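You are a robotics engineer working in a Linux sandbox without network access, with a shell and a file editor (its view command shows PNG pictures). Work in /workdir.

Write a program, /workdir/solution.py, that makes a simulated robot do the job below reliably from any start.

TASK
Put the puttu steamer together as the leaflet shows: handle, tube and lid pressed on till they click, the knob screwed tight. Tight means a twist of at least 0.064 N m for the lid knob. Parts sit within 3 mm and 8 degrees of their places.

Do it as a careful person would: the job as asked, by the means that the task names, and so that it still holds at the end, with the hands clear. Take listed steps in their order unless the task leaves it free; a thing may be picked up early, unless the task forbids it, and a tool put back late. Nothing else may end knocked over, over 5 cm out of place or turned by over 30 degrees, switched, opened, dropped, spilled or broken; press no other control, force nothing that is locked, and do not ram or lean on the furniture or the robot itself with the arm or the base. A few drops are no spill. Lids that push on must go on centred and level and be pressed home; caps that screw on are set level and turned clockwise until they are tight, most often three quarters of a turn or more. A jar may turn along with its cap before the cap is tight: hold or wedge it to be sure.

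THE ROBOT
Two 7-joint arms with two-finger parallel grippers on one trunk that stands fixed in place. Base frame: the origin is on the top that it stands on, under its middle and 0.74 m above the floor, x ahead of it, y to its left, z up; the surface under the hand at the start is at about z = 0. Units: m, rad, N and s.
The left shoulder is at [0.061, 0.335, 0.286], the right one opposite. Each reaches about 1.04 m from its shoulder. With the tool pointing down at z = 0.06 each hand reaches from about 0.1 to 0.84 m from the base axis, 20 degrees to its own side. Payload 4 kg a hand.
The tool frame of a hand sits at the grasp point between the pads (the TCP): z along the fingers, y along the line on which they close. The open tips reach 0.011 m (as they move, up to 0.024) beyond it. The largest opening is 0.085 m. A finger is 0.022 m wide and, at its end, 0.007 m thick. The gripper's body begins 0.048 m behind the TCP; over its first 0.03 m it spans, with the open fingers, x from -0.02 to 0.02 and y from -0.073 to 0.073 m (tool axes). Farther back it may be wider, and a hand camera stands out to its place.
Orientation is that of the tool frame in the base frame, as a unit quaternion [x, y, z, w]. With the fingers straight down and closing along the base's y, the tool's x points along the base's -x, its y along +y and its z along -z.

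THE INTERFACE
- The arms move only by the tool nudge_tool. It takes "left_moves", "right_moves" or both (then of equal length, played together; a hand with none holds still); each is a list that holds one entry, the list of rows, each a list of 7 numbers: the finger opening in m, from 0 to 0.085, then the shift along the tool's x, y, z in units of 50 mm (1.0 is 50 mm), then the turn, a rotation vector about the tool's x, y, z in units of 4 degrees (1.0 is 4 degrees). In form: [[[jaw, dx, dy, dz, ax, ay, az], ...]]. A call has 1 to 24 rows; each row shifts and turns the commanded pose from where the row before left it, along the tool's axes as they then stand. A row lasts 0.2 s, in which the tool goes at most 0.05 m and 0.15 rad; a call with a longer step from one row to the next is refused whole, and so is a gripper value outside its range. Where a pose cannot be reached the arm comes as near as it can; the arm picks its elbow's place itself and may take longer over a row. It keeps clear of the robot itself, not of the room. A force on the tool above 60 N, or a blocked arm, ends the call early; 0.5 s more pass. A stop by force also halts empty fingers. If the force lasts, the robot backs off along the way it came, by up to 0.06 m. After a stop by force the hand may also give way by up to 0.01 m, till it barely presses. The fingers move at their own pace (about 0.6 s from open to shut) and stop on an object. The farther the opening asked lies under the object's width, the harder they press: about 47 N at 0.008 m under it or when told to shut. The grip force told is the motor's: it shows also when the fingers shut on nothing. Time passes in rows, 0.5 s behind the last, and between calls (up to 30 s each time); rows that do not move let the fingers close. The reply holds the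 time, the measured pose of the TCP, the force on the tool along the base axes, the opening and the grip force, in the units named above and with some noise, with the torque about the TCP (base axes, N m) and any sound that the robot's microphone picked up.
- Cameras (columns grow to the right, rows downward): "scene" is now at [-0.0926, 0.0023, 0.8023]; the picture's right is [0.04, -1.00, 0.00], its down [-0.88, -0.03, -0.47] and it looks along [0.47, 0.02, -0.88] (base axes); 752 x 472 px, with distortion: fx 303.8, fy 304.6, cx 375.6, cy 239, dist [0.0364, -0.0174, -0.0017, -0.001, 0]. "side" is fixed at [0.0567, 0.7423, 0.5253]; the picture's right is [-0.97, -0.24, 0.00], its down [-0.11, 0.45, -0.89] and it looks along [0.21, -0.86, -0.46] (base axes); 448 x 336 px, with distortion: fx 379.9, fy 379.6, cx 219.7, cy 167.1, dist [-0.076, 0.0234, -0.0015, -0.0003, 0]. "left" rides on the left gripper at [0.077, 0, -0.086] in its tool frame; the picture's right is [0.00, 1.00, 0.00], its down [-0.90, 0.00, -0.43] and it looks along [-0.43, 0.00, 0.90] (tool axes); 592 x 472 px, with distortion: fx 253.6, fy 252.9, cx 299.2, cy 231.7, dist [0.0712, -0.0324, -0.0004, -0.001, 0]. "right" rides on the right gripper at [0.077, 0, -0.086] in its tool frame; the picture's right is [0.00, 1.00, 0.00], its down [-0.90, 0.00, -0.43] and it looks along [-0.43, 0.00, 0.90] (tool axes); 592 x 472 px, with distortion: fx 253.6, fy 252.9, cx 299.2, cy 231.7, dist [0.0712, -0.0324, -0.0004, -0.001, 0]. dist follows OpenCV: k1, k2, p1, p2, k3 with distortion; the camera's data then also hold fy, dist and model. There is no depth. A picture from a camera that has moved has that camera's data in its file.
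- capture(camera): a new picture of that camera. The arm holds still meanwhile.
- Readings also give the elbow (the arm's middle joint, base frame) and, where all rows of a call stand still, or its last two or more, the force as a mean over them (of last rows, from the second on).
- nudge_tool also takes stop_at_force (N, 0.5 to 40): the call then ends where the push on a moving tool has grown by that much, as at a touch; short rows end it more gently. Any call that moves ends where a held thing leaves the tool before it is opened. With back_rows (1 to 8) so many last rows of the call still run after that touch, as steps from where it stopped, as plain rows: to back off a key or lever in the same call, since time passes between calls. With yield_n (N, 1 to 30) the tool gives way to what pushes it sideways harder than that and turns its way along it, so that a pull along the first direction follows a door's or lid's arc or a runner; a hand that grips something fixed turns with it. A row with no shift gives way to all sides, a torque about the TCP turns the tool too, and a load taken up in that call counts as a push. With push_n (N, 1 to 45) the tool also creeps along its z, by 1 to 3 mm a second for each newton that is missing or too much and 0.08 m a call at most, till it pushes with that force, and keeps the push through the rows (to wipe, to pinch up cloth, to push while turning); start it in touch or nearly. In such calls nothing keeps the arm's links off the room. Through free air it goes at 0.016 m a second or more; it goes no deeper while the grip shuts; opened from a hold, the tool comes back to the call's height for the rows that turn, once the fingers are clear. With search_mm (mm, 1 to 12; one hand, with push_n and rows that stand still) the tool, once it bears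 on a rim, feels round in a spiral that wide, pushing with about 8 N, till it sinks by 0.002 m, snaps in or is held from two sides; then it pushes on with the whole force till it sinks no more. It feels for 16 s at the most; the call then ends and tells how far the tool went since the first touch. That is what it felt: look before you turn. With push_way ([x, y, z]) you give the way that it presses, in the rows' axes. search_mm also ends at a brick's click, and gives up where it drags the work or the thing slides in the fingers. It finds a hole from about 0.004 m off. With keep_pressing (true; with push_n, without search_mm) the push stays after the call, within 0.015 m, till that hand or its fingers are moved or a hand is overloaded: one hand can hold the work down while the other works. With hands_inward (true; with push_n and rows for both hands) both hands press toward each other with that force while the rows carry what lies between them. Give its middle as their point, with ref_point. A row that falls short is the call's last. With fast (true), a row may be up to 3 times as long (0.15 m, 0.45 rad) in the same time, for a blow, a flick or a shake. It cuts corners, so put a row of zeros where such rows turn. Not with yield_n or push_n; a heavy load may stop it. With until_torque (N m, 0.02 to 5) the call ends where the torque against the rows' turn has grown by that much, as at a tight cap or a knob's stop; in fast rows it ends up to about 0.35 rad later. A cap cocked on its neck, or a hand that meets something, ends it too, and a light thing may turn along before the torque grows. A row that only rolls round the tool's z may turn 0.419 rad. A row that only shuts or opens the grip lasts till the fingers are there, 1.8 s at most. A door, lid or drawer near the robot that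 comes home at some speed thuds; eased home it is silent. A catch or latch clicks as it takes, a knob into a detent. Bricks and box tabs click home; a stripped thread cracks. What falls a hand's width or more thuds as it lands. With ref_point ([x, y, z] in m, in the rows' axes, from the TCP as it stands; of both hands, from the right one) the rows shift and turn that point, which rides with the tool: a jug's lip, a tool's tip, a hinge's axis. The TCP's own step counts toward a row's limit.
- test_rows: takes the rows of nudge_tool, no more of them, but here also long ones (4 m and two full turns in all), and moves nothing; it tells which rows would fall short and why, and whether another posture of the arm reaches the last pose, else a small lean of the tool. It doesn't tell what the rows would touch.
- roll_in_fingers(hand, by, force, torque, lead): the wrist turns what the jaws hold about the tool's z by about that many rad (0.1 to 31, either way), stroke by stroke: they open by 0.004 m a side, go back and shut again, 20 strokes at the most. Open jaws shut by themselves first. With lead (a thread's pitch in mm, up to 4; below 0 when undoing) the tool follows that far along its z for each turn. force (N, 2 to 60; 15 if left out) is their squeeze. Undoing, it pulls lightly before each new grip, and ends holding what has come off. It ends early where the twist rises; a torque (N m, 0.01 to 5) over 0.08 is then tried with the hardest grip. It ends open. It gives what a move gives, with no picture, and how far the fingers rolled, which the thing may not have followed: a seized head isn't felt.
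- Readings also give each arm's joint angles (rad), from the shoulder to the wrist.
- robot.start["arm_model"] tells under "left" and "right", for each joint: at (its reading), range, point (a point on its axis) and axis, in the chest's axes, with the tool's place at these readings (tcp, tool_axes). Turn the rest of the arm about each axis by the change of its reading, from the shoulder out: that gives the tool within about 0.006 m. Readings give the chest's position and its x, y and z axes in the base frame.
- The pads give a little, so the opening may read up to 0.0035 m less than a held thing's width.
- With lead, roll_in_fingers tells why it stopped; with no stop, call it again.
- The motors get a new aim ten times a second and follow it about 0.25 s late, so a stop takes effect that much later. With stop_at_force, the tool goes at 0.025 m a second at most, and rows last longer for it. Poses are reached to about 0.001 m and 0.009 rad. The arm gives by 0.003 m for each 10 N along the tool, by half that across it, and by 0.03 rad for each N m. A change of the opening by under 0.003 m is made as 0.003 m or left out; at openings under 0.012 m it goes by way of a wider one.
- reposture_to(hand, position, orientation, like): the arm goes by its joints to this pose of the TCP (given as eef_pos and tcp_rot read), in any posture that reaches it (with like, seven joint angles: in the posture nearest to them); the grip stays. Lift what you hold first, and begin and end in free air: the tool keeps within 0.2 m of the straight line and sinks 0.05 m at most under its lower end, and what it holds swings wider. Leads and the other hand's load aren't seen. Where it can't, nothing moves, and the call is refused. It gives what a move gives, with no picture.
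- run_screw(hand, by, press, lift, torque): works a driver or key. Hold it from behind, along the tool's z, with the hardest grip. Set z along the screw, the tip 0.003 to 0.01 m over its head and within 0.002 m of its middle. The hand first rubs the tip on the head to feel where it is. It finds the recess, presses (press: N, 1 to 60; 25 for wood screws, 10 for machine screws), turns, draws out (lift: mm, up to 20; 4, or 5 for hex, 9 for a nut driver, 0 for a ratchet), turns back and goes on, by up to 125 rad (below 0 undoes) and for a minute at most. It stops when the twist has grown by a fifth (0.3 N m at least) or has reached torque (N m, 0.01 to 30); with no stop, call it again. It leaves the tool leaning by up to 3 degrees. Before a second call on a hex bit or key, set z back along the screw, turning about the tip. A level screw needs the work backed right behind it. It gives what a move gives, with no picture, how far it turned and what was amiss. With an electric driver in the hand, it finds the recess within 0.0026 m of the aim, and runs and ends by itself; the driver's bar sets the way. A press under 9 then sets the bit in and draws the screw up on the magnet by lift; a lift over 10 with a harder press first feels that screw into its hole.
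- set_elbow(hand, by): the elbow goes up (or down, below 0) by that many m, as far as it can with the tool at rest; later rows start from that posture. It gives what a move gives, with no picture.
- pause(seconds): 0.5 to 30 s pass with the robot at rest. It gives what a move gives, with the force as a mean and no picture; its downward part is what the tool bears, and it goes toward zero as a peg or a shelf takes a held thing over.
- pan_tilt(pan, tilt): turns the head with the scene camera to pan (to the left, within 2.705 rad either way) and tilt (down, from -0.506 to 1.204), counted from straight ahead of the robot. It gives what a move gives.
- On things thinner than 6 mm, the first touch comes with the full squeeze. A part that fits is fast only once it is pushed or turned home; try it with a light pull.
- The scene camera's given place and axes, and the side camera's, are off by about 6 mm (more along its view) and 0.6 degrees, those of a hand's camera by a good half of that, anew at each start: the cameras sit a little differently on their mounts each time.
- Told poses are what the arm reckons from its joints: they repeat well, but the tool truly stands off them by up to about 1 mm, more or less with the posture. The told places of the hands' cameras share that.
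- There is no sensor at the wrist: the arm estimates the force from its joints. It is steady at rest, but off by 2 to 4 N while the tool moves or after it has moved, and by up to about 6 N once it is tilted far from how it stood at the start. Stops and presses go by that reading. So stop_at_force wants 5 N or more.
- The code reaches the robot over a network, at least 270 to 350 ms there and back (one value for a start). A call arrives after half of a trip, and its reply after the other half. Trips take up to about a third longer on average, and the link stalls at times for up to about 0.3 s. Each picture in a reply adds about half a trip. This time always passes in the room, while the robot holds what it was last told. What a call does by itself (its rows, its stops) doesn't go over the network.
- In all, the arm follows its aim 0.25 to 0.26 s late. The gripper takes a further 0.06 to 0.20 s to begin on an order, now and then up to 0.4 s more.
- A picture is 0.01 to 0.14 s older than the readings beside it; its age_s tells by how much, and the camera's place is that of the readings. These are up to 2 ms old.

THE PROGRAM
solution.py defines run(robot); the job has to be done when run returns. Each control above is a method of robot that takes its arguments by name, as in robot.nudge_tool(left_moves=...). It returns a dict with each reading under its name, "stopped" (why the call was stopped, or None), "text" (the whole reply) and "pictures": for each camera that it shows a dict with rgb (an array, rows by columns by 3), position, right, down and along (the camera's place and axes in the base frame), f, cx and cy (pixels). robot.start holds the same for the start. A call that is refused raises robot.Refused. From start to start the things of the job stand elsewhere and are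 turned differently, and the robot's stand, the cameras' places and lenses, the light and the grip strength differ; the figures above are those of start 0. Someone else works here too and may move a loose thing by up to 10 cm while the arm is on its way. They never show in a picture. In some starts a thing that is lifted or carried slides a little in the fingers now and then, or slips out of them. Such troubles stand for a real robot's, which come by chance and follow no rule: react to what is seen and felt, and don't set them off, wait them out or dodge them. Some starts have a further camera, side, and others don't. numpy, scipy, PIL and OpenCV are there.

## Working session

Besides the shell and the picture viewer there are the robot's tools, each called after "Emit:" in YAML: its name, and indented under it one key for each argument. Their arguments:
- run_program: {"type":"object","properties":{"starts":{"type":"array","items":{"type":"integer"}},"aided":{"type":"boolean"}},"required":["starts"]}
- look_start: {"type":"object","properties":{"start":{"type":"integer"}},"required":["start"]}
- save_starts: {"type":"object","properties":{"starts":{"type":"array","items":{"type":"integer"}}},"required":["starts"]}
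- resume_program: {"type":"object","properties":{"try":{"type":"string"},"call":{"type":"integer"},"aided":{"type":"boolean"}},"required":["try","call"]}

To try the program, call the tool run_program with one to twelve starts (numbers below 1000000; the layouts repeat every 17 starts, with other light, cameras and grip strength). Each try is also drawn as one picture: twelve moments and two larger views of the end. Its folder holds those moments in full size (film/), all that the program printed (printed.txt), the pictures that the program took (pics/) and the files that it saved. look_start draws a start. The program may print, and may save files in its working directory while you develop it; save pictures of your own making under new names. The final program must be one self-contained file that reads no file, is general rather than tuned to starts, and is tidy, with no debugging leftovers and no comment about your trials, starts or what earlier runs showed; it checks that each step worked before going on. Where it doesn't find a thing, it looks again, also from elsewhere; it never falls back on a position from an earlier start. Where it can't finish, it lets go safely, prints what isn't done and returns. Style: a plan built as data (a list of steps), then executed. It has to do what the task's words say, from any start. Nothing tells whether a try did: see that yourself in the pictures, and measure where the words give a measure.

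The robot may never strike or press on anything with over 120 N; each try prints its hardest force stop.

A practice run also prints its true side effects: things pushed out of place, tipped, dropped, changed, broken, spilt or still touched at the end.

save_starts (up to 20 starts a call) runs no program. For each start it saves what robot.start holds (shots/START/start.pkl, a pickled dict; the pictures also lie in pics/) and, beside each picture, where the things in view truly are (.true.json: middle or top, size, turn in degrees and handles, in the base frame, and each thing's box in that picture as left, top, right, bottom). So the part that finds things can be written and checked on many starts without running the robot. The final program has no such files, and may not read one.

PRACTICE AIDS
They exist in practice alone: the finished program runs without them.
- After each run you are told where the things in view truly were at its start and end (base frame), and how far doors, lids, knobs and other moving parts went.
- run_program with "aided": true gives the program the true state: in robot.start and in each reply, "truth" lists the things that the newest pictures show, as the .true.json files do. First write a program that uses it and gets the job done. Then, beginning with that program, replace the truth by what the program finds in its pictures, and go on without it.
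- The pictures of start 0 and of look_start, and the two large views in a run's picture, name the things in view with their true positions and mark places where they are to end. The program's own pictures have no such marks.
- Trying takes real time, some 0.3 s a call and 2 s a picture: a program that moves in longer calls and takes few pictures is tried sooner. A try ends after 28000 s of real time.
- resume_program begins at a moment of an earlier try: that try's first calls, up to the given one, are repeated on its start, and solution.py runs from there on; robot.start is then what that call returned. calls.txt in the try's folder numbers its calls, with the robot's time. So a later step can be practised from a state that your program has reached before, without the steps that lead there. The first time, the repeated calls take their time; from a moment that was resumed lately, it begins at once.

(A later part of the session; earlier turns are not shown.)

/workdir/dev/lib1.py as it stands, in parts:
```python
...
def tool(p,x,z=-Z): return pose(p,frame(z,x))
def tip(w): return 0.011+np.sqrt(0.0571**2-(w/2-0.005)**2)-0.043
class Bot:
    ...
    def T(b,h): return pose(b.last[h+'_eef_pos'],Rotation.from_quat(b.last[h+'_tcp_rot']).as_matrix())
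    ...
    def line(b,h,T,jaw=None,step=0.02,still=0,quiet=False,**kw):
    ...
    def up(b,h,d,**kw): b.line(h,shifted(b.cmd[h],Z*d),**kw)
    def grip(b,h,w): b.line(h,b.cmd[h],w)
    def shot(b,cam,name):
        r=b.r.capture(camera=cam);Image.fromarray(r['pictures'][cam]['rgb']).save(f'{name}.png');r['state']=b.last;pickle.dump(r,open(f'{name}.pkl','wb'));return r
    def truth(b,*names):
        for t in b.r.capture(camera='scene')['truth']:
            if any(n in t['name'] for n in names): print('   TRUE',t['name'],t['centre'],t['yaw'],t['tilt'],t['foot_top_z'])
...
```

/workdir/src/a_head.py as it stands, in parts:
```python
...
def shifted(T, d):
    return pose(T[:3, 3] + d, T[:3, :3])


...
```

```bash
cd /workdir; cat dev/lib1.py dev/x.sh dev/meas.py dev/mont.py; cat /tmp/shapes.py
```

```text
import pickle
from PIL import Image
np.set_printoptions(precision=2,suppress=True,linewidth=200)
def tool(p,x,z=-Z): return pose(p,frame(z,x))
def tip(w): return 0.011+np.sqrt(0.0571**2-(w/2-0.005)**2)-0.043
class Bot:
    def __init__(b,robot):
        s=robot.start;b.r=robot;b.last=s;b.jaw={h:min(.085,s[h+'_gripper_width']) if s[h+'_finger_force']<5 else 0 for h in HANDS}
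        am=s.get('arm_model') or pickle.load(open('/workdir/shots/0/start.pkl','rb'))['arm_model']
        b.C={h:Chain(am[h],pose((0,0,0.2858))) for h in HANDS};b.cmd={h:b.T(h) for h in HANDS}
    def T(b,h): return pose(b.last[h+'_eef_pos'],Rotation.from_quat(b.last[h+'_tcp_rot']).as_matrix())
    def say(b,h,what,T=None):
        L=b.last;extra={k:v for k,v in L.items() if not (k.startswith(('left_','right_','chest','head','stopped')) or k in('text','time_s','pictures','truth','stopped','arm_model') or 'allow' in k)}
        print(f"{L['time_s']:.0f} {h[0]} {what} p",np.array(L[h+'_eef_pos'])*1e3,'' if T is None else f"err {(b.T(h)-T)[:3,3]*1e3} {gap(b.T(h),T)[1]/DEG:.1f}",'F',L[h+'_ft_force'],'M',L[h+'_torque'],'w',L[h+'_gripper_width'],L[h+'_finger_force'],(L['stopped'] or '')[:70],extra or '')
    def goto(b,h,T,sw=None):
        sws=np.array([0,.2,-.2,.4,-.4,.6,-.6,.9,-.9]) if sw is None else np.array([sw])
        q,ok=b.C[h].solve(np.repeat(T[None],len(sws),0),sws,np.ones(len(sws)));ok&=b.C[h].slack(q)>0.08
        assert ok.any(),q
        q0=np.array(b.last[h+'_joint angles']);q1=q[ok][0];n=int(np.ceil(abs(q1-q0).max()/0.8))
        for k in range(1,n+1):
            qk=q0+(q1-q0)*k/n;Tk=T if k==n else b.C[h].forward(qk[None])[2][0]
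            try: b.last=b.r.reposture_to(hand=h,position=Tk[:3,3].tolist(),orientation=Rotation.from_matrix(Tk[:3,:3]).as_quat().tolist(),like=qk.tolist());b.cmd[h]=Tk
            except b.r.Refused as e: print('refused',k,n,q0,q1,qk,Tk[:3,3],e);raise
            if b.last['stopped']: b.say(h,'goto',T)
    def line(b,h,T,jaw=None,step=0.02,still=0,quiet=False,**kw):
        A=b.cmd[h];d,a=gap(A,T);n=int(max(1,np.ceil(d/step),np.ceil(a/0.12)));rows=[]
        if jaw is not None: b.jaw[h]=jaw
        for k in range(n):
            v=untwist(inverse(between(A,T,k/n))@between(A,T,(k+1)/n));rows.append([float(b.jaw[h]),*(v[:3]/0.05).tolist(),*(v[3:]/DEG/4).tolist()])
        rows+=[[float(b.jaw[h]),0,0,0,0,0,0]]*still
        for i in range(0,len(rows),24):
            b.last=b.r.nudge_tool(**{h+'_moves':[rows[i:i+24]]},**kw)
            if b.last['stopped']: break
        b.cmd[h]=b.T(h) if b.last['stopped'] or 'push_n' in kw or 'yield_n' in kw else T
        if not quiet or b.last['stopped']: b.say(h,f'line {[k for k in kw if k!="push_way"] or ""}',T)
    def up(b,h,d,**kw): b.line(h,shifted(b.cmd[h],Z*d),**kw)
    def grip(b,h,w): b.line(h,b.cmd[h],w)
    def shot(b,cam,name):
        r=b.r.capture(camera=cam);Image.fromarray(r['pictures'][cam]['rgb']).save(f'{name}.png');r['state']=b.last;pickle.dump(r,open(f'{name}.pkl','wb'));return r
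    def truth(b,*names):
        for t in b.r.capture(camera='scene')['truth']:
            if any(n in t['name'] for n in names): print('   TRUE',t['name'],t['centre'],t['yaw'],t['tilt'],t['foot_top_z'])
POT=np.array([0.2375,-0.027,0]);U=heading(-108.4*DEG)
#!/bin/bash
cd /workdir; cat src/a_head.py src/d_kin.py dev/lib1.py - > solution.py
import sys,pickle,glob,json
exec(open('/workdir/src/a_head.py').read())
np.set_printoptions(precision=2,suppress=True,linewidth=200)
from scipy.optimize import least_squares
class V:
    def __init__(s,pic,cam,name=''):
        s.cam=cam;s.name=name;s.rgb=pic['rgb'];s.T0=pose(pic['position'],np.column_stack([pic['right'],pic['down'],pic['along']]))
        u,_,vt=np.linalg.svd(s.T0[:3,:3]);s.T0[:3,:3]=u@vt;s.T=s.T0
        s.f=np.array([pic['f'],pic['fy']]);s.c=np.array([pic['cx'],pic['cy']]);s.d=pic['dist']
        s.im=cv2.GaussianBlur(s.rgb.astype(np.float32),(0,0),0.6)
    def proj(s,P,T=None):
        q=apply(inverse(s.T if T is None else T),P);x=q[...,0]/q[...,2];y=q[...,1]/q[...,2];r=x*x+y*y;k1,k2,p1,p2,k3=s.d
        g=1+k1*r+k2*r*r
        return np.stack([x*g+2*p1*x*y+p2*(r+2*x*x),y*g+p1*(r+2*y*y)+2*p2*x*y],-1)*s.f+s.c
    def ray(s,uv):
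        K=np.array([[s.f[0],0,s.c[0]],[0,s.f[1],s.c[1]],[0,0,1]])
        n=cv2.undistortPoints(np.array(uv,float).reshape(-1,1,2),K,np.array(s.d,float)).reshape(-1,2)
        return unit(np.c_[n,np.ones(len(n))]@s.T[:3,:3].T)
def load(f):
    r=pickle.load(open(f,'rb'));(c,p),=r['pictures'].items();return V(p,c,f.split('/')[-1][:-4])
import sys
from PIL import Image, ImageDraw
def mont(files,out='/tmp/m.png',cols=3,crop=None,scale=1):
    ims=[Image.open(f).convert('RGB') for f in files]
    if crop: ims=[m.crop(crop) for m in ims]
    if scale!=1: ims=[m.resize((int(m.width*scale),int(m.height*scale)),Image.BICUBIC) for m in ims]
    w=max(m.width for m in ims);h=max(m.height for m in ims)
    W=Image.new('RGB',(w*cols,h*((len(ims)+cols-1)//cols)))
    for i,(m,f) in enumerate(zip(ims,files)):
        ImageDraw.Draw(m).text((3,3),'/'.join(f.split('/')[-2:]),fill=(255,255,0)); W.paste(m,((i%cols)*w,(i//cols)*h))
    W.save(out)
if __name__=='__main__':
    import argparse
    a=argparse.ArgumentParser();a.add_argument('f',nargs='+');a.add_argument('-o',default='/tmp/m.png');a.add_argument('-c',type=int,default=3);a.add_argument('--crop');a.add_argument('-s',type=float,default=1)
    a=a.parse_args();mont(a.f,a.o,a.c,tuple(map(int,a.crop.split(','))) if a.crop else None,a.s)
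exec(open('/workdir/dev/meas.py').read())
exec(open('/workdir/src/b_solids.py').read())
from PIL import Image
mount=pickle.load(open('/tmp/mount0.pkl','rb'))*1e-3
def views(pat):
    vs=[load(f) for f in sorted(glob.glob(f'/workdir/runs/003_start0/{pat}.pkl'))]
    for v in vs: v.T=v.T0@twist(mount[:6] if v.cam=='left' else mount[6:])
    return vs
def pot(q):
    body=[(0,0),(q['b0'],0),(q['b1'],6),(q['b2'],14),(q['b3'],24),(q['b4'],34),(q['b5'],44),(q['b6'],54),(q['b7'],64),(q['b8'],72),(q['b9'],78),(q['lr']-2,q['l0']),(q['lr'],q['l0']),(q['lr'],q['l1']),(q['no'],q['l1']),(q['no'],q['top']),(q['ni'],q['top']),(q['ni'],q['nb']),(0,q['nb'])]
    return [Lathe(body),block(q['x0'],q['x1'],-q['w'],q['w'],q['z0'],q['z1']),block(q['t0'],q['t1'],-q['tw'],q['tw'],q['z1'],q['z2'])]
def handle(q):
    return [Prism([rectangle(-q['h0'],q['h1'],-q['hw'],q['hw']),rectangle(-q['sx'],q['sx'],-q['sy'],q['sy'])[::-1]],q['hz0'],q['hz']),
       Prism([[(q['h1'],-q['w0']),(q['x1'],-q['w1']),(q['x2'],-q['w2']),(q['x2'],q['w2']),(q['x1'],q['w1']),(q['h1'],q['w0'])]],q['z0'],q['z1'])]
S=dict(
 pot=('pot*',pot,dict(b0=42,b1=52,b2=59,b3=63.5,b4=65,b5=64,b6=60.5,b7=53,b8=45,b9=36,l0=82,l1=85,lr=30,no=22.5,ni=19.5,top=112,nb=86,x0=61,x1=88,w=8,z0=51,z1=55,t0=79,t1=84,tw=7,z2=73),(0.2376,-0.027,0),-108,0),
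 handle=('handle*',handle,dict(h0=8,h1=8,hw=13,sx=3,sy=7.5,hz0=0,hz=22,w0=9,w1=13,w2=7,x1=92,x2=102,z0=0,z1=17),(0.257,-0.3114,0.01),-178,0),
 ring=('ring*',lambda q:[Lathe([(q['i'],0),(q['o'],0),(q['o'],q['h']),(q['i'],q['h'])])],dict(i=23,o=29,h=9),(0.334,0.18,0.01),0,0),
 sleeve=('sleeve*',lambda q:[Lathe([(q['i'],0),(q['o'],0),(q['o'],q['h']),(q['i'],q['h'])])],dict(i=26.5,o=30,h=58),(0.435,-0.218,0.01),0,0),
 lid=('lid*',lambda q:[Lathe([(26,0),(q['o'],0),(q['o'],q['h']),(q['s'],q['h']),(q['s'],q['t']),(0,q['t']),(0,10),(26,10)])],dict(o=29.5,h=13,s=2.5,t=21),(0.373,-0.331,0.01),0,0),
 disc=('disc*',lambda q:[Lathe([(0,0),(q['i'],0),(q['i'],q['l']),(q['o'],q['l']),(q['o'],q['h']),(q['s'],q['h']),(q['s'],q['t']),(0,q['t'])])],dict(i=18,l=6,o=22.5,h=9,s=6,t=25),(0.249,0.257,0.01),0,0),
 tube=('tube*',lambda q:[Lathe([(q['i'],0),(q['o'],0),(q['o'],q['b0']),(q['b'],q['b0']),(q['b'],q['b1']),(q['o'],q['b1']),(q['o'],q['t']),(q['i'],q['t'])])],dict(i=23,o=26,b=28.5,b0=38,b1=42,t=140),(0.521,0.0887,0.029),-77,91),
)
def match(v,P,Tn,L):
    uv=v.proj(P);t=unit(v.proj(P+Tn*1e-4)-uv);n=np.c_[-t[:,1],t[:,0]];s=np.arange(-L-1,L+1.01,0.25)
    g=0
    for k in (-1,0,1):
        m=(uv[:,None]+n[:,None]*s[None,:,None]+k*t[:,None]).astype(np.float32);g=g+cv2.remap(v.im,m[...,0],m[...,1],cv2.INTER_CUBIC)/3
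    d=np.linalg.norm(g[:,4:]-g[:,:-4],axis=2);s=s[2:-2]
    pk=(d[:,1:-1]>=d[:,:-2])&(d[:,1:-1]>d[:,2:])&(d[:,1:-1]>5);sc=np.where(pk,np.sqrt(d[:,1:-1])*np.exp(-(s[1:-1]/L)**2*2),0);k=sc.argmax(1);i=np.arange(len(k))
    a,b,c=d[i,k],d[i,k+1],d[i,k+2];off=s[k+1]+0.125*(a-c)/np.minimum(a-2*b+c,-1e-6)
    ok=(sc.max(1)>0)&~((uv[:,1]>275)&(abs(uv[:,0]-299)>75))&(uv>3).all(1)&(uv<(588,468)).all(1)
    return uv+n*off[:,None],n,ok,uv
def fit(name,fixed=()):
    pat,mk,q,p,yaw,tilt=S[name];vs=views(pat);T=pose(p)@turn(Z,yaw*DEG)@turn(X,tilt*DEG);keys=[k for k in q if k not in fixed];q0=dict(q);q=dict(q)
    corr=np.zeros((len(vs),6))
    for L in (5,4,3,2.5,2,2,1.5,1.5):
        sh=Shape(*mk(q));J=[];r=[];ov=[]
        sh2=[mk({**q,k:q[k]+1e-4}) for k in keys]
        for iv,v in enumerate(vs):
            C=v.T@twist(corr[iv]);T_=v.T;v.T=C;eye=apply(inverse(T),C[:3,3]);P,D,N=sh.edges(eye,1.5001e-3);vis=~sh.hides(P+N*5e-4,eye)
            tg,n,ok,uv=match(v,apply(T,P),D@T[:3,:3].T,L);ok&=vis;f=lambda uv:np.sum((uv-tg)*n,1)[ok]
            r0=f(uv);Jv=np.zeros((ok.sum(),len(keys)+6+6*len(vs)))
            for j,s2 in enumerate(sh2):
                P2=np.vstack([s.edges(eye,1.5001e-3)[0] for s in s2])
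                if len(P2)==len(P): Jv[:,j]=(f(v.proj(apply(T,P2)))-r0)/1e-4
            for j in range(6):
                Jv[:,len(keys)+j]=(f(v.proj(apply(twist(np.eye(6)[j]*1e-6)@pose(R=T[:3,:3]),P)+T[:3,3]))-r0)/1e-3
                Jv[:,len(keys)+6+6*iv+j]=(f(v.proj(apply(T,P),C@twist(np.eye(6)[j]*1e-6)))-r0)/1e-3
            J.append(Jv);r.append(r0);ov.append((uv,vis,ok));v.T=T_
        J=np.vstack(J);r=np.concatenate(r);dx=np.zeros(J.shape[1])
        pw=np.r_[np.full(len(keys),0.3),1e-2,1e-2,5 if name!='tube' else 1e-2,*([5,5] if name!='tube' else [1e-3]*2),1e-3,np.tile([3,3,3,2,2,2],len(vs))]
        x0=np.r_[[q[k]-q0[k] for k in keys],0,0,(T[2,3]-p[2])*1e3,0,0,0,corr.ravel()*1e3]
        for _ in range(8):
            e=r+J@dx;w=1/(1+(e/(L/4))**2)**2;H=(J.T*w)@J+np.diag(pw**2);dx=-np.linalg.solve(H,(J.T*w)@r+pw**2*x0)
        for j,k in enumerate(keys): q[k]+=dx[j]
        d=dx[len(keys):]*1e-3;T=pose(T[:3,3]+d[:3],rotation(d[3:6])@T[:3,:3]);corr+=d[6:].reshape(-1,6)
    sd=np.sqrt(np.diag(np.linalg.inv(H)))
    print(name,T[:3,3]*1e3,T[:3,2],np.degrees(np.arctan2(T[1,0],T[0,0])),' '.join(f'{k}={q[k]:.1f}({s:.1f})' for k,s in zip(keys,sd)),'res',np.median(abs(r)))
    out=[]
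    for v,(uv,vis,ok) in zip(vs,ov):
        c=(uv[vis].min(0)+uv[vis].max(0))/2;h=max(np.ptp(uv[vis],axis=0))/2+8;k=250/h
        im=cv2.warpAffine(v.rgb,np.array([[k,0,250-k*c[0]],[0,k,250-k*c[1]]]),(500,500),flags=cv2.INTER_CUBIC);im=(255*(im/255)**0.7).astype(np.uint8)
        for u,o in zip(uv[vis],ok[vis]): cv2.circle(im,tuple(np.round((u-c)*k+250).astype(int)),1,(0,255,0) if o else (255,0,0),-1)
        out.append(im)
    return out
o=[]
for n in sys.argv[1:]: o+=fit(n)
while len(o)%4: o.append(o[0]*0)
Image.fromarray(np.vstack([np.hstack(o[i:i+4]) for i in range(0,len(o),4)])).save('/tmp/m.png')
```

View /workdir/start0/pics/000_scene.png

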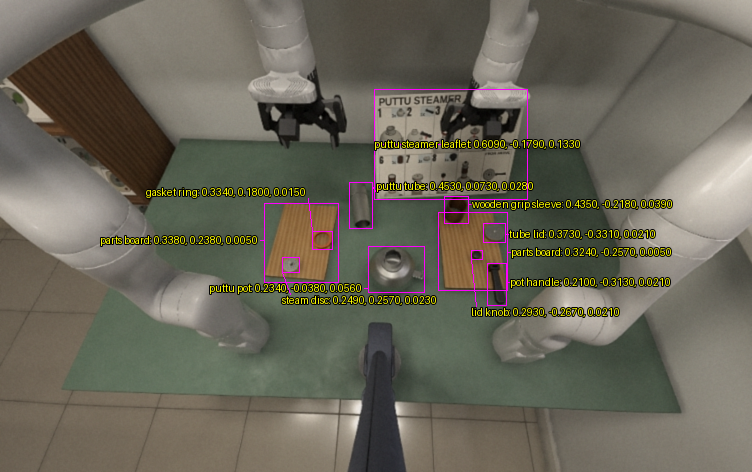

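```bash
cd /workdir; cat solution.py | tail -30; ls runs/009_start0 runs/003_start0; cat runs/009_start0/printed.txt; cat shots/0/pics/*scene*.true.json | head -c 3000
```

```text
        if jaw is not None: b.jaw[h]=jaw
        for k in range(n):
            v=untwist(inverse(between(A,T,k/n))@between(A,T,(k+1)/n));rows.append([float(b.jaw[h]),*(v[:3]/0.05).tolist(),*(v[3:]/DEG/4).tolist()])
        rows+=[[float(b.jaw[h]),0,0,0,0,0,0]]*still
        for i in range(0,len(rows),24):
            b.last=b.r.nudge_tool(**{h+'_moves':[rows[i:i+24]]},**kw)
            if b.last['stopped']: break
        b.cmd[h]=b.T(h) if b.last['stopped'] or 'push_n' in kw or 'yield_n' in kw else T
        if not quiet or b.last['stopped']: b.say(h,f'line {[k for k in kw if k!="push_way"] or ""}',T)
    def up(b,h,d,**kw): b.line(h,shifted(b.cmd[h],Z*d),**kw)
    def grip(b,h,w): b.line(h,b.cmd[h],w)
    def shot(b,cam,name):
        r=b.r.capture(camera=cam);Image.fromarray(r['pictures'][cam]['rgb']).save(f'{name}.png');r['state']=b.last;pickle.dump(r,open(f'{name}.pkl','wb'));return r
    def truth(b,*names):
        for t in b.r.capture(camera='scene')['truth']:
            if any(n in t['name'] for n in names): print('   TRUE',t['name'],t['centre'],t['yaw'],t['tilt'],t['foot_top_z'])
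POT=np.array([0.2375,-0.027,0]);U=heading(-108.4*DEG)
POT=np.array([0.2381,-0.0271,0])
def run(robot):
    b=Bot(robot);h='left';b.jaw[h]=0.075
    G=tool([0.334,0.18,0.0115+tip(0.057)],X)
    for w in (0.0545,0.053,0.051,0.048):
        b.line(h,G,0.075,quiet=True);b.grip(h,w);b.up(h,0.02);b.shot(h,f'h{w}')
        z=[t for t in robot.capture(camera=h)['truth'] if 'ring' in t['name']][0]['centre'];print(w,z)
        if z[2]>0.03: break
    b.up(h,0.13);b.truth('ring');b.shot(h,'held')
    P=tool(POT+Z*(0.087+0.0015+tip(0.057)),X);b.line(h,shifted(P,Z*0.07));b.line(h,shifted(P,Z*0.03));b.shot(h,'over');b.truth('ring')
    for dz in (0.024,0.018,0.010,0.002):
        b.line(h,shifted(P,Z*dz),step=0.002,stop_at_force=5);b.shot(h,f'd{dz}');b.truth('ring')
    b.grip(h,0.07);b.up(h,0.06);b.shot(h,'end');b.truth('ring','pot')
runs/003_start0:
calls.txt
disc0.pkl
disc0.png
disc1.pkl
disc1.png
disc2.pkl
disc2.png
film
film.png
handle0.pkl
handle0.png
handle1.pkl
handle1.png
handle2.pkl
handle2.png
handle3.pkl
handle3.png
knob0.pkl
knob0.png
knob1.pkl
knob1.png
knob2.pkl
knob2.png
lid0.pkl
lid0.png
lid1.pkl
lid1.png
lid2.pkl
lid2.png
pics
potb0.pkl
potb0.png
potb1.pkl
potb1.png
potb2.pkl
potb2.png
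potb3.pkl
potb3.png
potn0.pkl
potn0.png
potn1.pkl
potn1.png
potn2.pkl
potn2.png
printed.txt
ring0.pkl
ring0.png
ring1.pkl
ring1.png
ring2.pkl
ring2.png
sleeve0.pkl
sleeve0.png
sleeve1.pkl
sleeve1.png
solution.py
tube0.pkl
tube0.png
tube1.pkl
tube1.png
tube2.pkl
tube2.png
tube3.pkl
tube3.png

runs/009_start0:
calls.txt
d0.002.pkl
d0.002.png
d0.01.pkl
d0.01.png
d0.018.pkl
d0.018.png
d0.024.pkl
d0.024.png
end.pkl
end.png
film
film.png
h0.048.pkl
h0.048.png
h0.051.pkl
h0.051.png
h0.053.pkl
h0.053.png
h0.0545.pkl
h0.0545.png
held.pkl
held.png
over.pkl
over.png
pics
printed.txt
solution.py
131 l line  p [334.6 179.9  31.5] err [ 0.6  -0.1  -0.04] 0.2 F [0.6, -0.2, -0.7] M [-0.05, 0.07, -0.01] w 0.0547 0.8  
132 l line  p [334.6 180.8  51.6] err [0.6  0.8  0.06] 0.2 F [-1.3, 0.0, -0.5] M [-0.02, -0.09, -0.04] w 0.0545 0.0  
0.0545 [0.334, 0.181, 0.015]
136 l line  p [334.7 180.4  31.4] err [ 0.7   0.4  -0.14] 0.2 F [-0.9, -0.3, -0.8] M [-0.06, -0.2, -0.01] w 0.0536 1.0  
138 l line  p [334.  180.7  51.6] err [0.   0.7  0.06] 0.2 F [-2.3, -0.5, -1.2] M [0.14, -0.33, -0.1] w 0.0536 0.1  
0.053 [0.333, 0.181, 0.015]
141 l line  p [334.4 180.5  31.9] err [0.4  0.5  0.36] 0.1 F [-0.3, 0.8, -0.6] M [-0.22, -0.06, 0.06] w 0.0496 0.9  
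143 l line  p [334.4 180.2  52.4] err [0.4  0.2  0.86] 0.2 F [-0.5, -0.1, -1.2] M [-0.03, -0.05, -0.02] w 0.0496 0.0  
0.051 [0.333, 0.181, 0.015]
146 l line  p [334.5 180.1  31.6] err [0.5  0.1  0.06] 0.2 F [0.0, -0.3, 0.2] M [-0.01, 0.01, 0.03] w 0.0491 2.1  
148 l line  p [334.9 180.5  51.9] err [0.9  0.5  0.36] 0.2 F [0.0, -0.8, -1.6] M [0.01, 0.06, 0.09] w 0.0489 0.7  
0.048 [0.333, 0.18, 0.015]
151 l line  p [334.5 179.9 182.5] err [ 0.5  -0.1   0.96] 0.2 F [0.3, 0.9, -1.6] M [-0.2, 0.06, 0.02] w 0.0489 0.0  
   TRUE gasket ring [0.333, 0.18, 0.015] 75.0 0 [0.01, 0.019]
155 l line  p [237.6 -27.3 177. ] err [-0.5  -0.2  -1.54] 0.2 F [0.0, 0.6, -0.6] M [-0.14, 0.05, 0.04] w 0.0484 0.1  
157 l line  p [238.2 -27.5 137.1] err [ 0.1  -0.4  -1.44] 0.2 F [0.2, 0.6, 0.7] M [-0.17, 0.04, 0.03] w 0.0489 0.1  
   TRUE gasket ring [0.333, 0.18, 0.015] 75.0 0 [0.01, 0.019]
160 l line ['stop_at_force'] p [238.3 -27.5 131.8] err [ 0.2  -0.4  -0.74] 0.1 F [-0.6, -0.1, -0.8] M [-0.1, -0.03, 0.02] w 0.0489 0.1  
   TRUE gasket ring [0.333, 0.18, 0.015] 75.0 0 [0.01, 0.019]
162 l line ['stop_at_force'] p [238.2 -27.7 125.7] err [ 0.1  -0.6  -0.84] 0.1 F [-1.4, 0.0, -0.4] M [-0.06, -0.19, 0.02] w 0.0484 0.1  
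   TRUE gasket ring [0.333, 0.18, 0.015] 75.0 0 [0.01, 0.019]
165 l line ['stop_at_force'] p [238.  -27.2 118. ] err [-0.1  -0.1  -0.54] 0.1 F [-1.3, 0.4, 0.8] M [-0.18, -0.21, 0.1] w 0.0484 0.1  
   TRUE gasket ring [0.333, 0.18, 0.015] 75.0 0 [0.01, 0.019]
168 l line ['stop_at_force'] p [238.1 -27.5 109.4] err [ 0.   -0.4  -1.14] 0.1 F [-0.9, -0.3, -1.1] M [-0.02, -0.2, 0.1] w 0.0484 0.1  
   TRUE gasket ring [0.333, 0.18, 0.015] 75.0 0 [0.01, 0.019]
171 l line  p [238.2 -27.6 109.6] err [ 0.1  -0.5  -0.94] 0.1 F [-0.9, -0.3, -1.1] M [-0.02, -0.2, 0.12] w 0.0704 0.0  
172 l line  p [238.2 -27.7 170.5] err [ 0.1  -0.6  -0.04] 0.3 F [-0.5, -0.9, 0.7] M [0.11, -0.11, -0.02] w 0.0708 0.2  
   TRUE puttu pot [0.235, -0.038, 0.056] -108.0 0 [0.0, 0.112]
   TRUE gasket ring [0.333, 0.18, 0.015] 75.0 0 [0.01, 0.019]
   TRUE pot handle [0.199, -0.15, 0.069] -108.0 0 [0.058, 0.08]
{"time_s": 0.0, "things": [{"name": "puttu pot", "centre": [0.234, -0.038, 0.056], "size": [0.153, 0.13, 0.112], "yaw": -108.0, "tilt": 0, "foot_top_z": [0.0, 0.112], "box": [368, 246, 424, 292]}, {"name": "gasket ring", "centre": [0.334, 0.18, 0.015], "size": [0.058, 0.058, 0.009], "yaw": 72.0, "tilt": 0, "foot_top_z": [0.01, 0.019], "box": [312, 231, 332, 249]}, {"name": "steam disc", "centre": [0.249, 0.257, 0.023], "size": [0.045, 0.045, 0.025], "yaw": -41.0, "tilt": 0, "foot_top_z": [0.01, 0.035], "box": [282, 257, 299, 272]}, {"name": "wooden grip sleeve", "centre": [0.435, -0.218, 0.039], "size": [0.06, 0.06, 0.058], "yaw": 47.0, "tilt": 0, "foot_top_z": [0.01, 0.068], "box": [444, 196, 468, 223]}, {"name": "puttu tube", "centre": [0.453, 0.073, 0.028], "size": [0.057, 0.057, 0.14], "yaw": -77.0, "tilt": 91, "foot_top_z": [-0.011, 0.067], "box": [349, 182, 372, 228]}, {"name": "tube lid", "centre":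 [0.373, -0.331, 0.021], "size": [0.059, 0.059, 0.021], "yaw": 37.0, "tilt": 0, "foot_top_z": [0.01, 0.031], "box": [483, 223, 505, 242]}, {"name": "lid knob", "centre": [0.293, -0.267, 0.021], "size": [0.026, 0.026, 0.022], "yaw": -111.0, "tilt": 0, "foot_top_z": [0.01, 0.032], "box": [471, 250, 482, 259]}, {"name": "pot handle", "centre": [0.21, -0.313, 0.021], "size": [0.11, 0.026, 0.022], "yaw": -178.0, "tilt": 0, "foot_top_z": [0.01, 0.032], "box": [487, 263, 506, 305]}, {"name": "puttu steamer leaflet", "centre": [0.609, -0.179, 0.133], "size": [0.42, 0.193, 0.265], "yaw": -85.0, "tilt": 0, "foot_top_z": [0.0, 0.265], "box": [374, 89, 527, 199]}, {"name": "parts board", "centre": [0.324, -0.257, 0.005], "size": [0.17, 0.25, 0.01], "yaw": -89.0, "tilt": 0, "foot_top_z": [0.0, 0.01], "box": [438, 212, 507, 290]}, {"name": "parts board", "centre": [0.338, 0.238, 0.005], "size": [0.17, 0.25, 0.01], "yaw": -93.0, "tilt": 0, "foot_top_z": [0.0, 0.01], "box": [264, 203, 338, 282]}]}
```

```bash
cd /workdir; dev/x.sh <<'EOF'
POT=np.array([0.2381,-0.0271,0])
def run(robot):
    b=Bot(robot);h='left';b.jaw[h]=0.03
    C=np.array([0.334,0.18,0]);off=Y*0.025
    G=tool(C+off+Z*(0.0145+tip(0.004)),X)
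    b.line(h,shifted(G,Z*0.03),0.025);b.line(h,G,0.025);b.shot(h,'a');b.grip(h,0.0);b.shot(h,'b');b.truth('ring');b.up(h,0.03);b.shot(h,'c');b.truth('ring')
    b.up(h,0.11);b.truth('ring');b.shot(h,'held');b.shot('side','helds')
    t=[t for t in robot.capture(camera=h)['truth'] if 'ring' in t['name']][0]['centre']
    rel=np.array(t)-b.T(h)[:3,3];print('rel',rel*1e3)
    P=tool(POT+Z*(0.112+0.0045)-rel,X);b.line(h,shifted(P,Z*0.03));b.line(h,shifted(P,Z*0.005));b.shot(h,'over');b.truth('ring')
    for dz in (0.001,-0.002,-0.004):
        b.line(h,shifted(P,Z*dz),step=0.002,stop_at_force=5);b.shot(h,f'd{dz}');b.truth('ring')
    b.grip(h,0.016);b.shot(h,'open');b.truth('ring');b.up(h,0.06);b.shot(h,'end');b.truth('ring','pot')
EOF
```

```text
(no output)
```

Emit:
resume_program:
  try: "007_start0"
  call: 56
  aided: true

```text
start 0: the program ran to its end; ended at 159 s after 33 calls; force stops 0; side effects: none; picture: runs/010_start0/film.png
truly, at the start (base frame, m): puttu pot middle [0.234, -0.038, 0.056], turned -108.0 degrees; gasket ring middle [0.334, 0.18, 0.015], turned 72.0 degrees; steam disc middle [0.249, 0.257, 0.023], turned -41.0 degrees; wooden grip sleeve middle [0.435, -0.218, 0.039], turned 47.0 degrees; puttu tube middle [0.453, 0.073, 0.028], turned -77.0 degrees; tube lid middle [0.373, -0.331, 0.021], turned 37.0 degrees; lid knob middle [0.293, -0.267, 0.021], turned -111.0 degrees; pot handle middle [0.21, -0.313, 0.021], turned -178.0 degrees; puttu steamer leaflet middle [0.609, -0.179, 0.133], turned -85.0 degrees; parts board middle [0.324, -0.257, 0.005], turned -89.0 degrees; parts board middle [0.338, 0.238, 0.005], turned -93.0 degrees
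truly, at the end (base frame, m): puttu pot middle [0.235, -0.038, 0.056], turned -108.0 degrees; gasket ring middle [0.239, -0.027, 0.115], turned 75.0 degrees; steam disc middle [0.249, 0.258, 0.023], turned -41.0 degrees; wooden grip sleeve middle [0.435, -0.218, 0.039], turned 47.0 degrees; puttu tube middle [0.453, 0.073, 0.028], turned -77.0 degrees; tube lid middle [0.373, -0.331, 0.021], turned 37.0 degrees; lid knob middle [0.293, -0.267, 0.021], turned -111.0 degrees; pot handle middle [0.199, -0.15, 0.069], turned -108.0 degrees; parts board middle [0.324, -0.257, 0.005], turned -89.0 degrees; parts board middle [0.338, 0.238, 0.005], turned -93.0 degrees; puttu steamer leaflet middle [0.609, -0.179, 0.133], turned -85.0 degrees
130 l line  p [334.8 205.5  69.3] err [ 0.8   0.5  -0.22] 0.2 F [-1.4, 0.3, 0.5] M [-0.14, -0.23, -0.06] w 0.0244 0.0  
131 l line  p [334.  205.7  39.4] err [ 0.    0.7  -0.12] 0.2 F [-1.2, -0.5, 0.1] M [0.01, -0.17, 0.03] w 0.0244 0.1  
133 l line  p [334.2 205.6  39.8] err [0.2  0.6  0.28] 0.2 F [-1.1, -0.6, 0.2] M [0.04, -0.17, 0.02] w 0.008 46.8  
   TRUE gasket ring [0.335, 0.181, 0.015] 75.0 0 [0.01, 0.019]
136 l line  p [334.6 205.9  69.7] err [0.6  0.9  0.18] 0.1 F [-0.6, 0.1, -1.4] M [-0.15, -0.1, -0.03] w 0.008 46.6  
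   TRUE gasket ring [0.335, 0.181, 0.044] 75.0 0 [0.039, 0.049]
139 l line  p [334.4 205.6 179.7] err [0.4  0.6  0.18] 0.2 F [0.0, -0.1, -0.4] M [0.0, -0.01, -0.08] w 0.008 46.9  
   TRUE gasket ring [0.335, 0.181, 0.154] 75.0 0 [0.15, 0.159]
rel [  0.6 -24.6 -25.7]
144 l line  p [237.3  -2.4 171. ] err [-0.2  0.1 -1.2] 0.1 F [0.1, 0.6, -0.3] M [-0.13, 0.05, 0.0] w 0.008 46.7  
146 l line  p [238.3  -2.4 146.8] err [ 0.8  0.1 -0.4] 0.1 F [-0.8, -1.2, -0.4] M [0.01, -0.16, 0.07] w 0.008 46.6  
   TRUE gasket ring [0.239, -0.028, 0.122] 75.0 0 [0.117, 0.126]
148 l line ['stop_at_force'] p [238.4  -2.6 142.8] err [ 0.9 -0.1 -0.4] 0.1 F [-0.6, -1.2, -0.3] M [0.08, -0.08, 0.08] w 0.008 46.9  
   TRUE gasket ring [0.239, -0.027, 0.117] 75.0 0 [0.113, 0.122]
150 l line ['stop_at_force'] p [238.3  -2.4 140.9] err [0.8 0.1 0.7] 0.2 F [-1.2, 1.1, 2.0] M [-0.16, -0.04, 0.04] w 0.008 47.0  
   TRUE gasket ring [0.239, -0.027, 0.115] 74.0 0 [0.111, 0.12]
153 l line ['stop_at_force'] p [238.3  -2.1 140. ] err [0.8 0.4 1.8] 0.2 F [-1.4, 1.1, 0.4] M [-0.23, -0.13, 0.04] w 0.008 47.4 stopped in row 2 (left hand): the force on the tool changed by as much 
   TRUE gasket ring [0.239, -0.027, 0.115] 75.0 1 [0.11, 0.12]
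156 l line  p [238.3  -2.1 139.9] err [ 0.   0.  -0.1] 0.1 F [-1.4, 0.8, -0.1] M [-0.19, -0.17, 0.06] w 0.0155 0.1  
   TRUE gasket ring [0.239, -0.027, 0.115] 75.0 1 [0.11, 0.12]
158 l line  p [238.   -2.6 200.1] err [-0.3 -0.5  0.1] 0.0 F [0.5, 0.4, -0.6] M [-0.11, 0.07, 0.04] w 0.0155 0.1  
   TRUE puttu pot [0.235, -0.038, 0.056] -108.0 0 [0.0, 0.112]
   TRUE gasket ring [0.239, -0.027, 0.115] 75.0 1 [0.11, 0.12]
   TRUE pot handle [0.199, -0.15, 0.069] -108.0 0 [0.058, 0.08]
```

```bash
cd /workdir; cd runs/010_start0; python ../../dev/mont.py a.png c.png over.png d-0.002.png d-0.004.png end.png -c 3 --crop 150,170,450,420 -s 1.8
```

```text
(no output)
```

View /tmp/m.png

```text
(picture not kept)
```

```bash
cd /workdir; tail -5 runs/010_start0/calls.txt
dev/x.sh <<'EOF'
POT=np.array([0.2381,-0.0271,0])
def run(robot):
    b=Bot(robot);h='left';b.jaw[h]=0.049
    P=tool(POT+Z*(0.120+tip(0.049)),X);b.line(h,shifted(P,Z*0.02));b.line(h,shifted(P,Z*0.003));b.shot(h,'over')
    for dz in (-0.002,-0.005,-0.010,-0.016,-0.022,-0.025,-0.028):
        b.line(h,shifted(P,Z*dz),step=0.002,stop_at_force=20,still=2);b.shot(h,f'd{dz}');b.truth('ring')
    b.up(h,0.07);b.shot(h,'end');b.truth('ring','pot')
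EOF
```

```text
85 155.9 s capture
86 156.5 s capture
87 158.2 s nudge_tool
88 158.5 s capture
89 159.1 s capture
```

Emit:
resume_program:
  try: "010_start0"
  call: 87
  aided: true

```text
start 0: the program ran to its end; ended at 185 s after 27 calls; force stops 1, the hardest at 60 N; side effects: none; picture: runs/011_start0/film.png
truly, at the start (base frame, m): puttu pot middle [0.234, -0.038, 0.056], turned -108.0 degrees; gasket ring middle [0.334, 0.18, 0.015], turned 72.0 degrees; steam disc middle [0.249, 0.257, 0.023], turned -41.0 degrees; wooden grip sleeve middle [0.435, -0.218, 0.039], turned 47.0 degrees; puttu tube middle [0.453, 0.073, 0.028], turned -77.0 degrees; tube lid middle [0.373, -0.331, 0.021], turned 37.0 degrees; lid knob middle [0.293, -0.267, 0.021], turned -111.0 degrees; pot handle middle [0.21, -0.313, 0.021], turned -178.0 degrees; puttu steamer leaflet middle [0.609, -0.179, 0.133], turned -85.0 degrees; parts board middle [0.324, -0.257, 0.005], turned -89.0 degrees; parts board middle [0.338, 0.238, 0.005], turned -93.0 degrees
truly, at the end (base frame, m): puttu pot middle [0.221, -0.098, 0.056], turned -105.0 degrees; gasket ring middle [0.323, 0.172, 0.015], turned 71.0 degrees; steam disc middle [0.249, 0.258, 0.023], turned -41.0 degrees; wooden grip sleeve middle [0.435, -0.218, 0.039], turned 47.0 degrees; puttu tube middle [0.453, 0.073, 0.028], turned -77.0 degrees; tube lid middle [0.373, -0.331, 0.021], turned 37.0 degrees; lid knob middle [0.293, -0.267, 0.021], turned -111.0 degrees; pot handle middle [0.191, -0.212, 0.069], turned -105.0 degrees; parts board middle [0.324, -0.257, 0.005], turned -89.0 degrees; parts board middle [0.338, 0.238, 0.005], turned -93.0 degrees; puttu steamer leaflet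 middle [0.609, -0.179, 0.133], turned -85.0 degrees
159 l line  p [238.4 -26.4 161.7] err [0.3  0.7  0.03] 0.3 F [-0.6, 0.4, -1.8] M [-0.15, -0.02, 0.0] w 0.0489 0.0  {'stops so far': '1, the hardest at 60 N'}
160 l line  p [238.1 -26.3 144.7] err [0.   0.8  0.03] 0.3 F [0.2, 0.9, -1.2] M [-0.18, 0.05, 0.04] w 0.0489 0.0  {'stops so far': '1, the hardest at 60 N'}
163 l line ['stop_at_force'] p [238.7 -26.9 139.8] err [0.6  0.2  0.13] 0.3 F [-1.1, 0.6, 0.2] M [-0.14, -0.2, 0.05] w 0.0489 0.0  {'stops so far': '1, the hardest at 60 N'}
   TRUE gasket ring [0.323, 0.172, 0.015] 71.0 0 [0.01, 0.019]
166 l line ['stop_at_force'] p [238.5 -26.9 136.8] err [0.4  0.2  0.13] 0.3 F [-1.5, 0.4, 0.0] M [-0.13, -0.28, 0.07] w 0.0489 0.1  {'stops so far': '1, the hardest at 60 N'}
   TRUE gasket ring [0.323, 0.172, 0.015] 71.0 0 [0.01, 0.019]
169 l line ['stop_at_force'] p [238.5 -26.5 131.3] err [ 0.4   0.6  -0.37] 0.3 F [-1.7, -0.8, -0.6] M [0.08, -0.32, 0.07] w 0.0489 0.1  {'stops so far': '1, the hardest at 60 N'}
   TRUE gasket ring [0.323, 0.172, 0.015] 71.0 0 [0.01, 0.019]
172 l line ['stop_at_force'] p [238.8 -27.  125.6] err [ 0.7   0.1  -0.07] 0.3 F [0.1, -1.2, -0.2] M [0.06, -0.02, 0.0] w 0.0489 0.0  {'stops so far': '1, the hardest at 60 N'}
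   TRUE gasket ring [0.323, 0.172, 0.015] 71.0 0 [0.01, 0.019]
175 l line ['stop_at_force'] p [238.  -27.  119.8] err [-0.1   0.1   0.13] 0.3 F [-0.5, -0.7, 0.2] M [0.08, -0.04, 0.08] w 0.0489 0.0  {'stops so far': '1, the hardest at 60 N'}
   TRUE gasket ring [0.323, 0.172, 0.015] 71.0 0 [0.01, 0.019]
178 l line ['stop_at_force'] p [238.  -27.1 116.6] err [-0.1   0.   -0.07] 0.3 F [-1.4, -0.3, 0.1] M [0.04, -0.17, 0.1] w 0.0489 0.0  {'stops so far': '1, the hardest at 60 N'}
   TRUE gasket ring [0.323, 0.172, 0.015] 71.0 0 [0.01, 0.019]
180 l line ['stop_at_force'] p [238.1 -27.  113.3] err [ 0.    0.1  -0.37] 0.3 F [0.0, 0.4, -0.5] M [-0.03, -0.02, 0.16] w 0.0489 0.1  {'stops so far': '1, the hardest at 60 N'}
   TRUE gasket ring [0.323, 0.172, 0.015] 71.0 0 [0.01, 0.019]
183 l line  p [238.1 -26.9 183.7] err [0.   0.2  0.03] 0.1 F [-0.2, 0.1, -1.5] M [-0.05, -0.03, -0.03] w 0.0489 0.1  {'stops so far': '1, the hardest at 60 N'}
   TRUE puttu pot [0.221, -0.098, 0.056] -105.0 0 [0.0, 0.112]
   TRUE gasket ring [0.323, 0.172, 0.015] 71.0 0 [0.01, 0.019]
   TRUE pot handle [0.191, -0.212, 0.069] -105.0 0 [0.058, 0.08]
```

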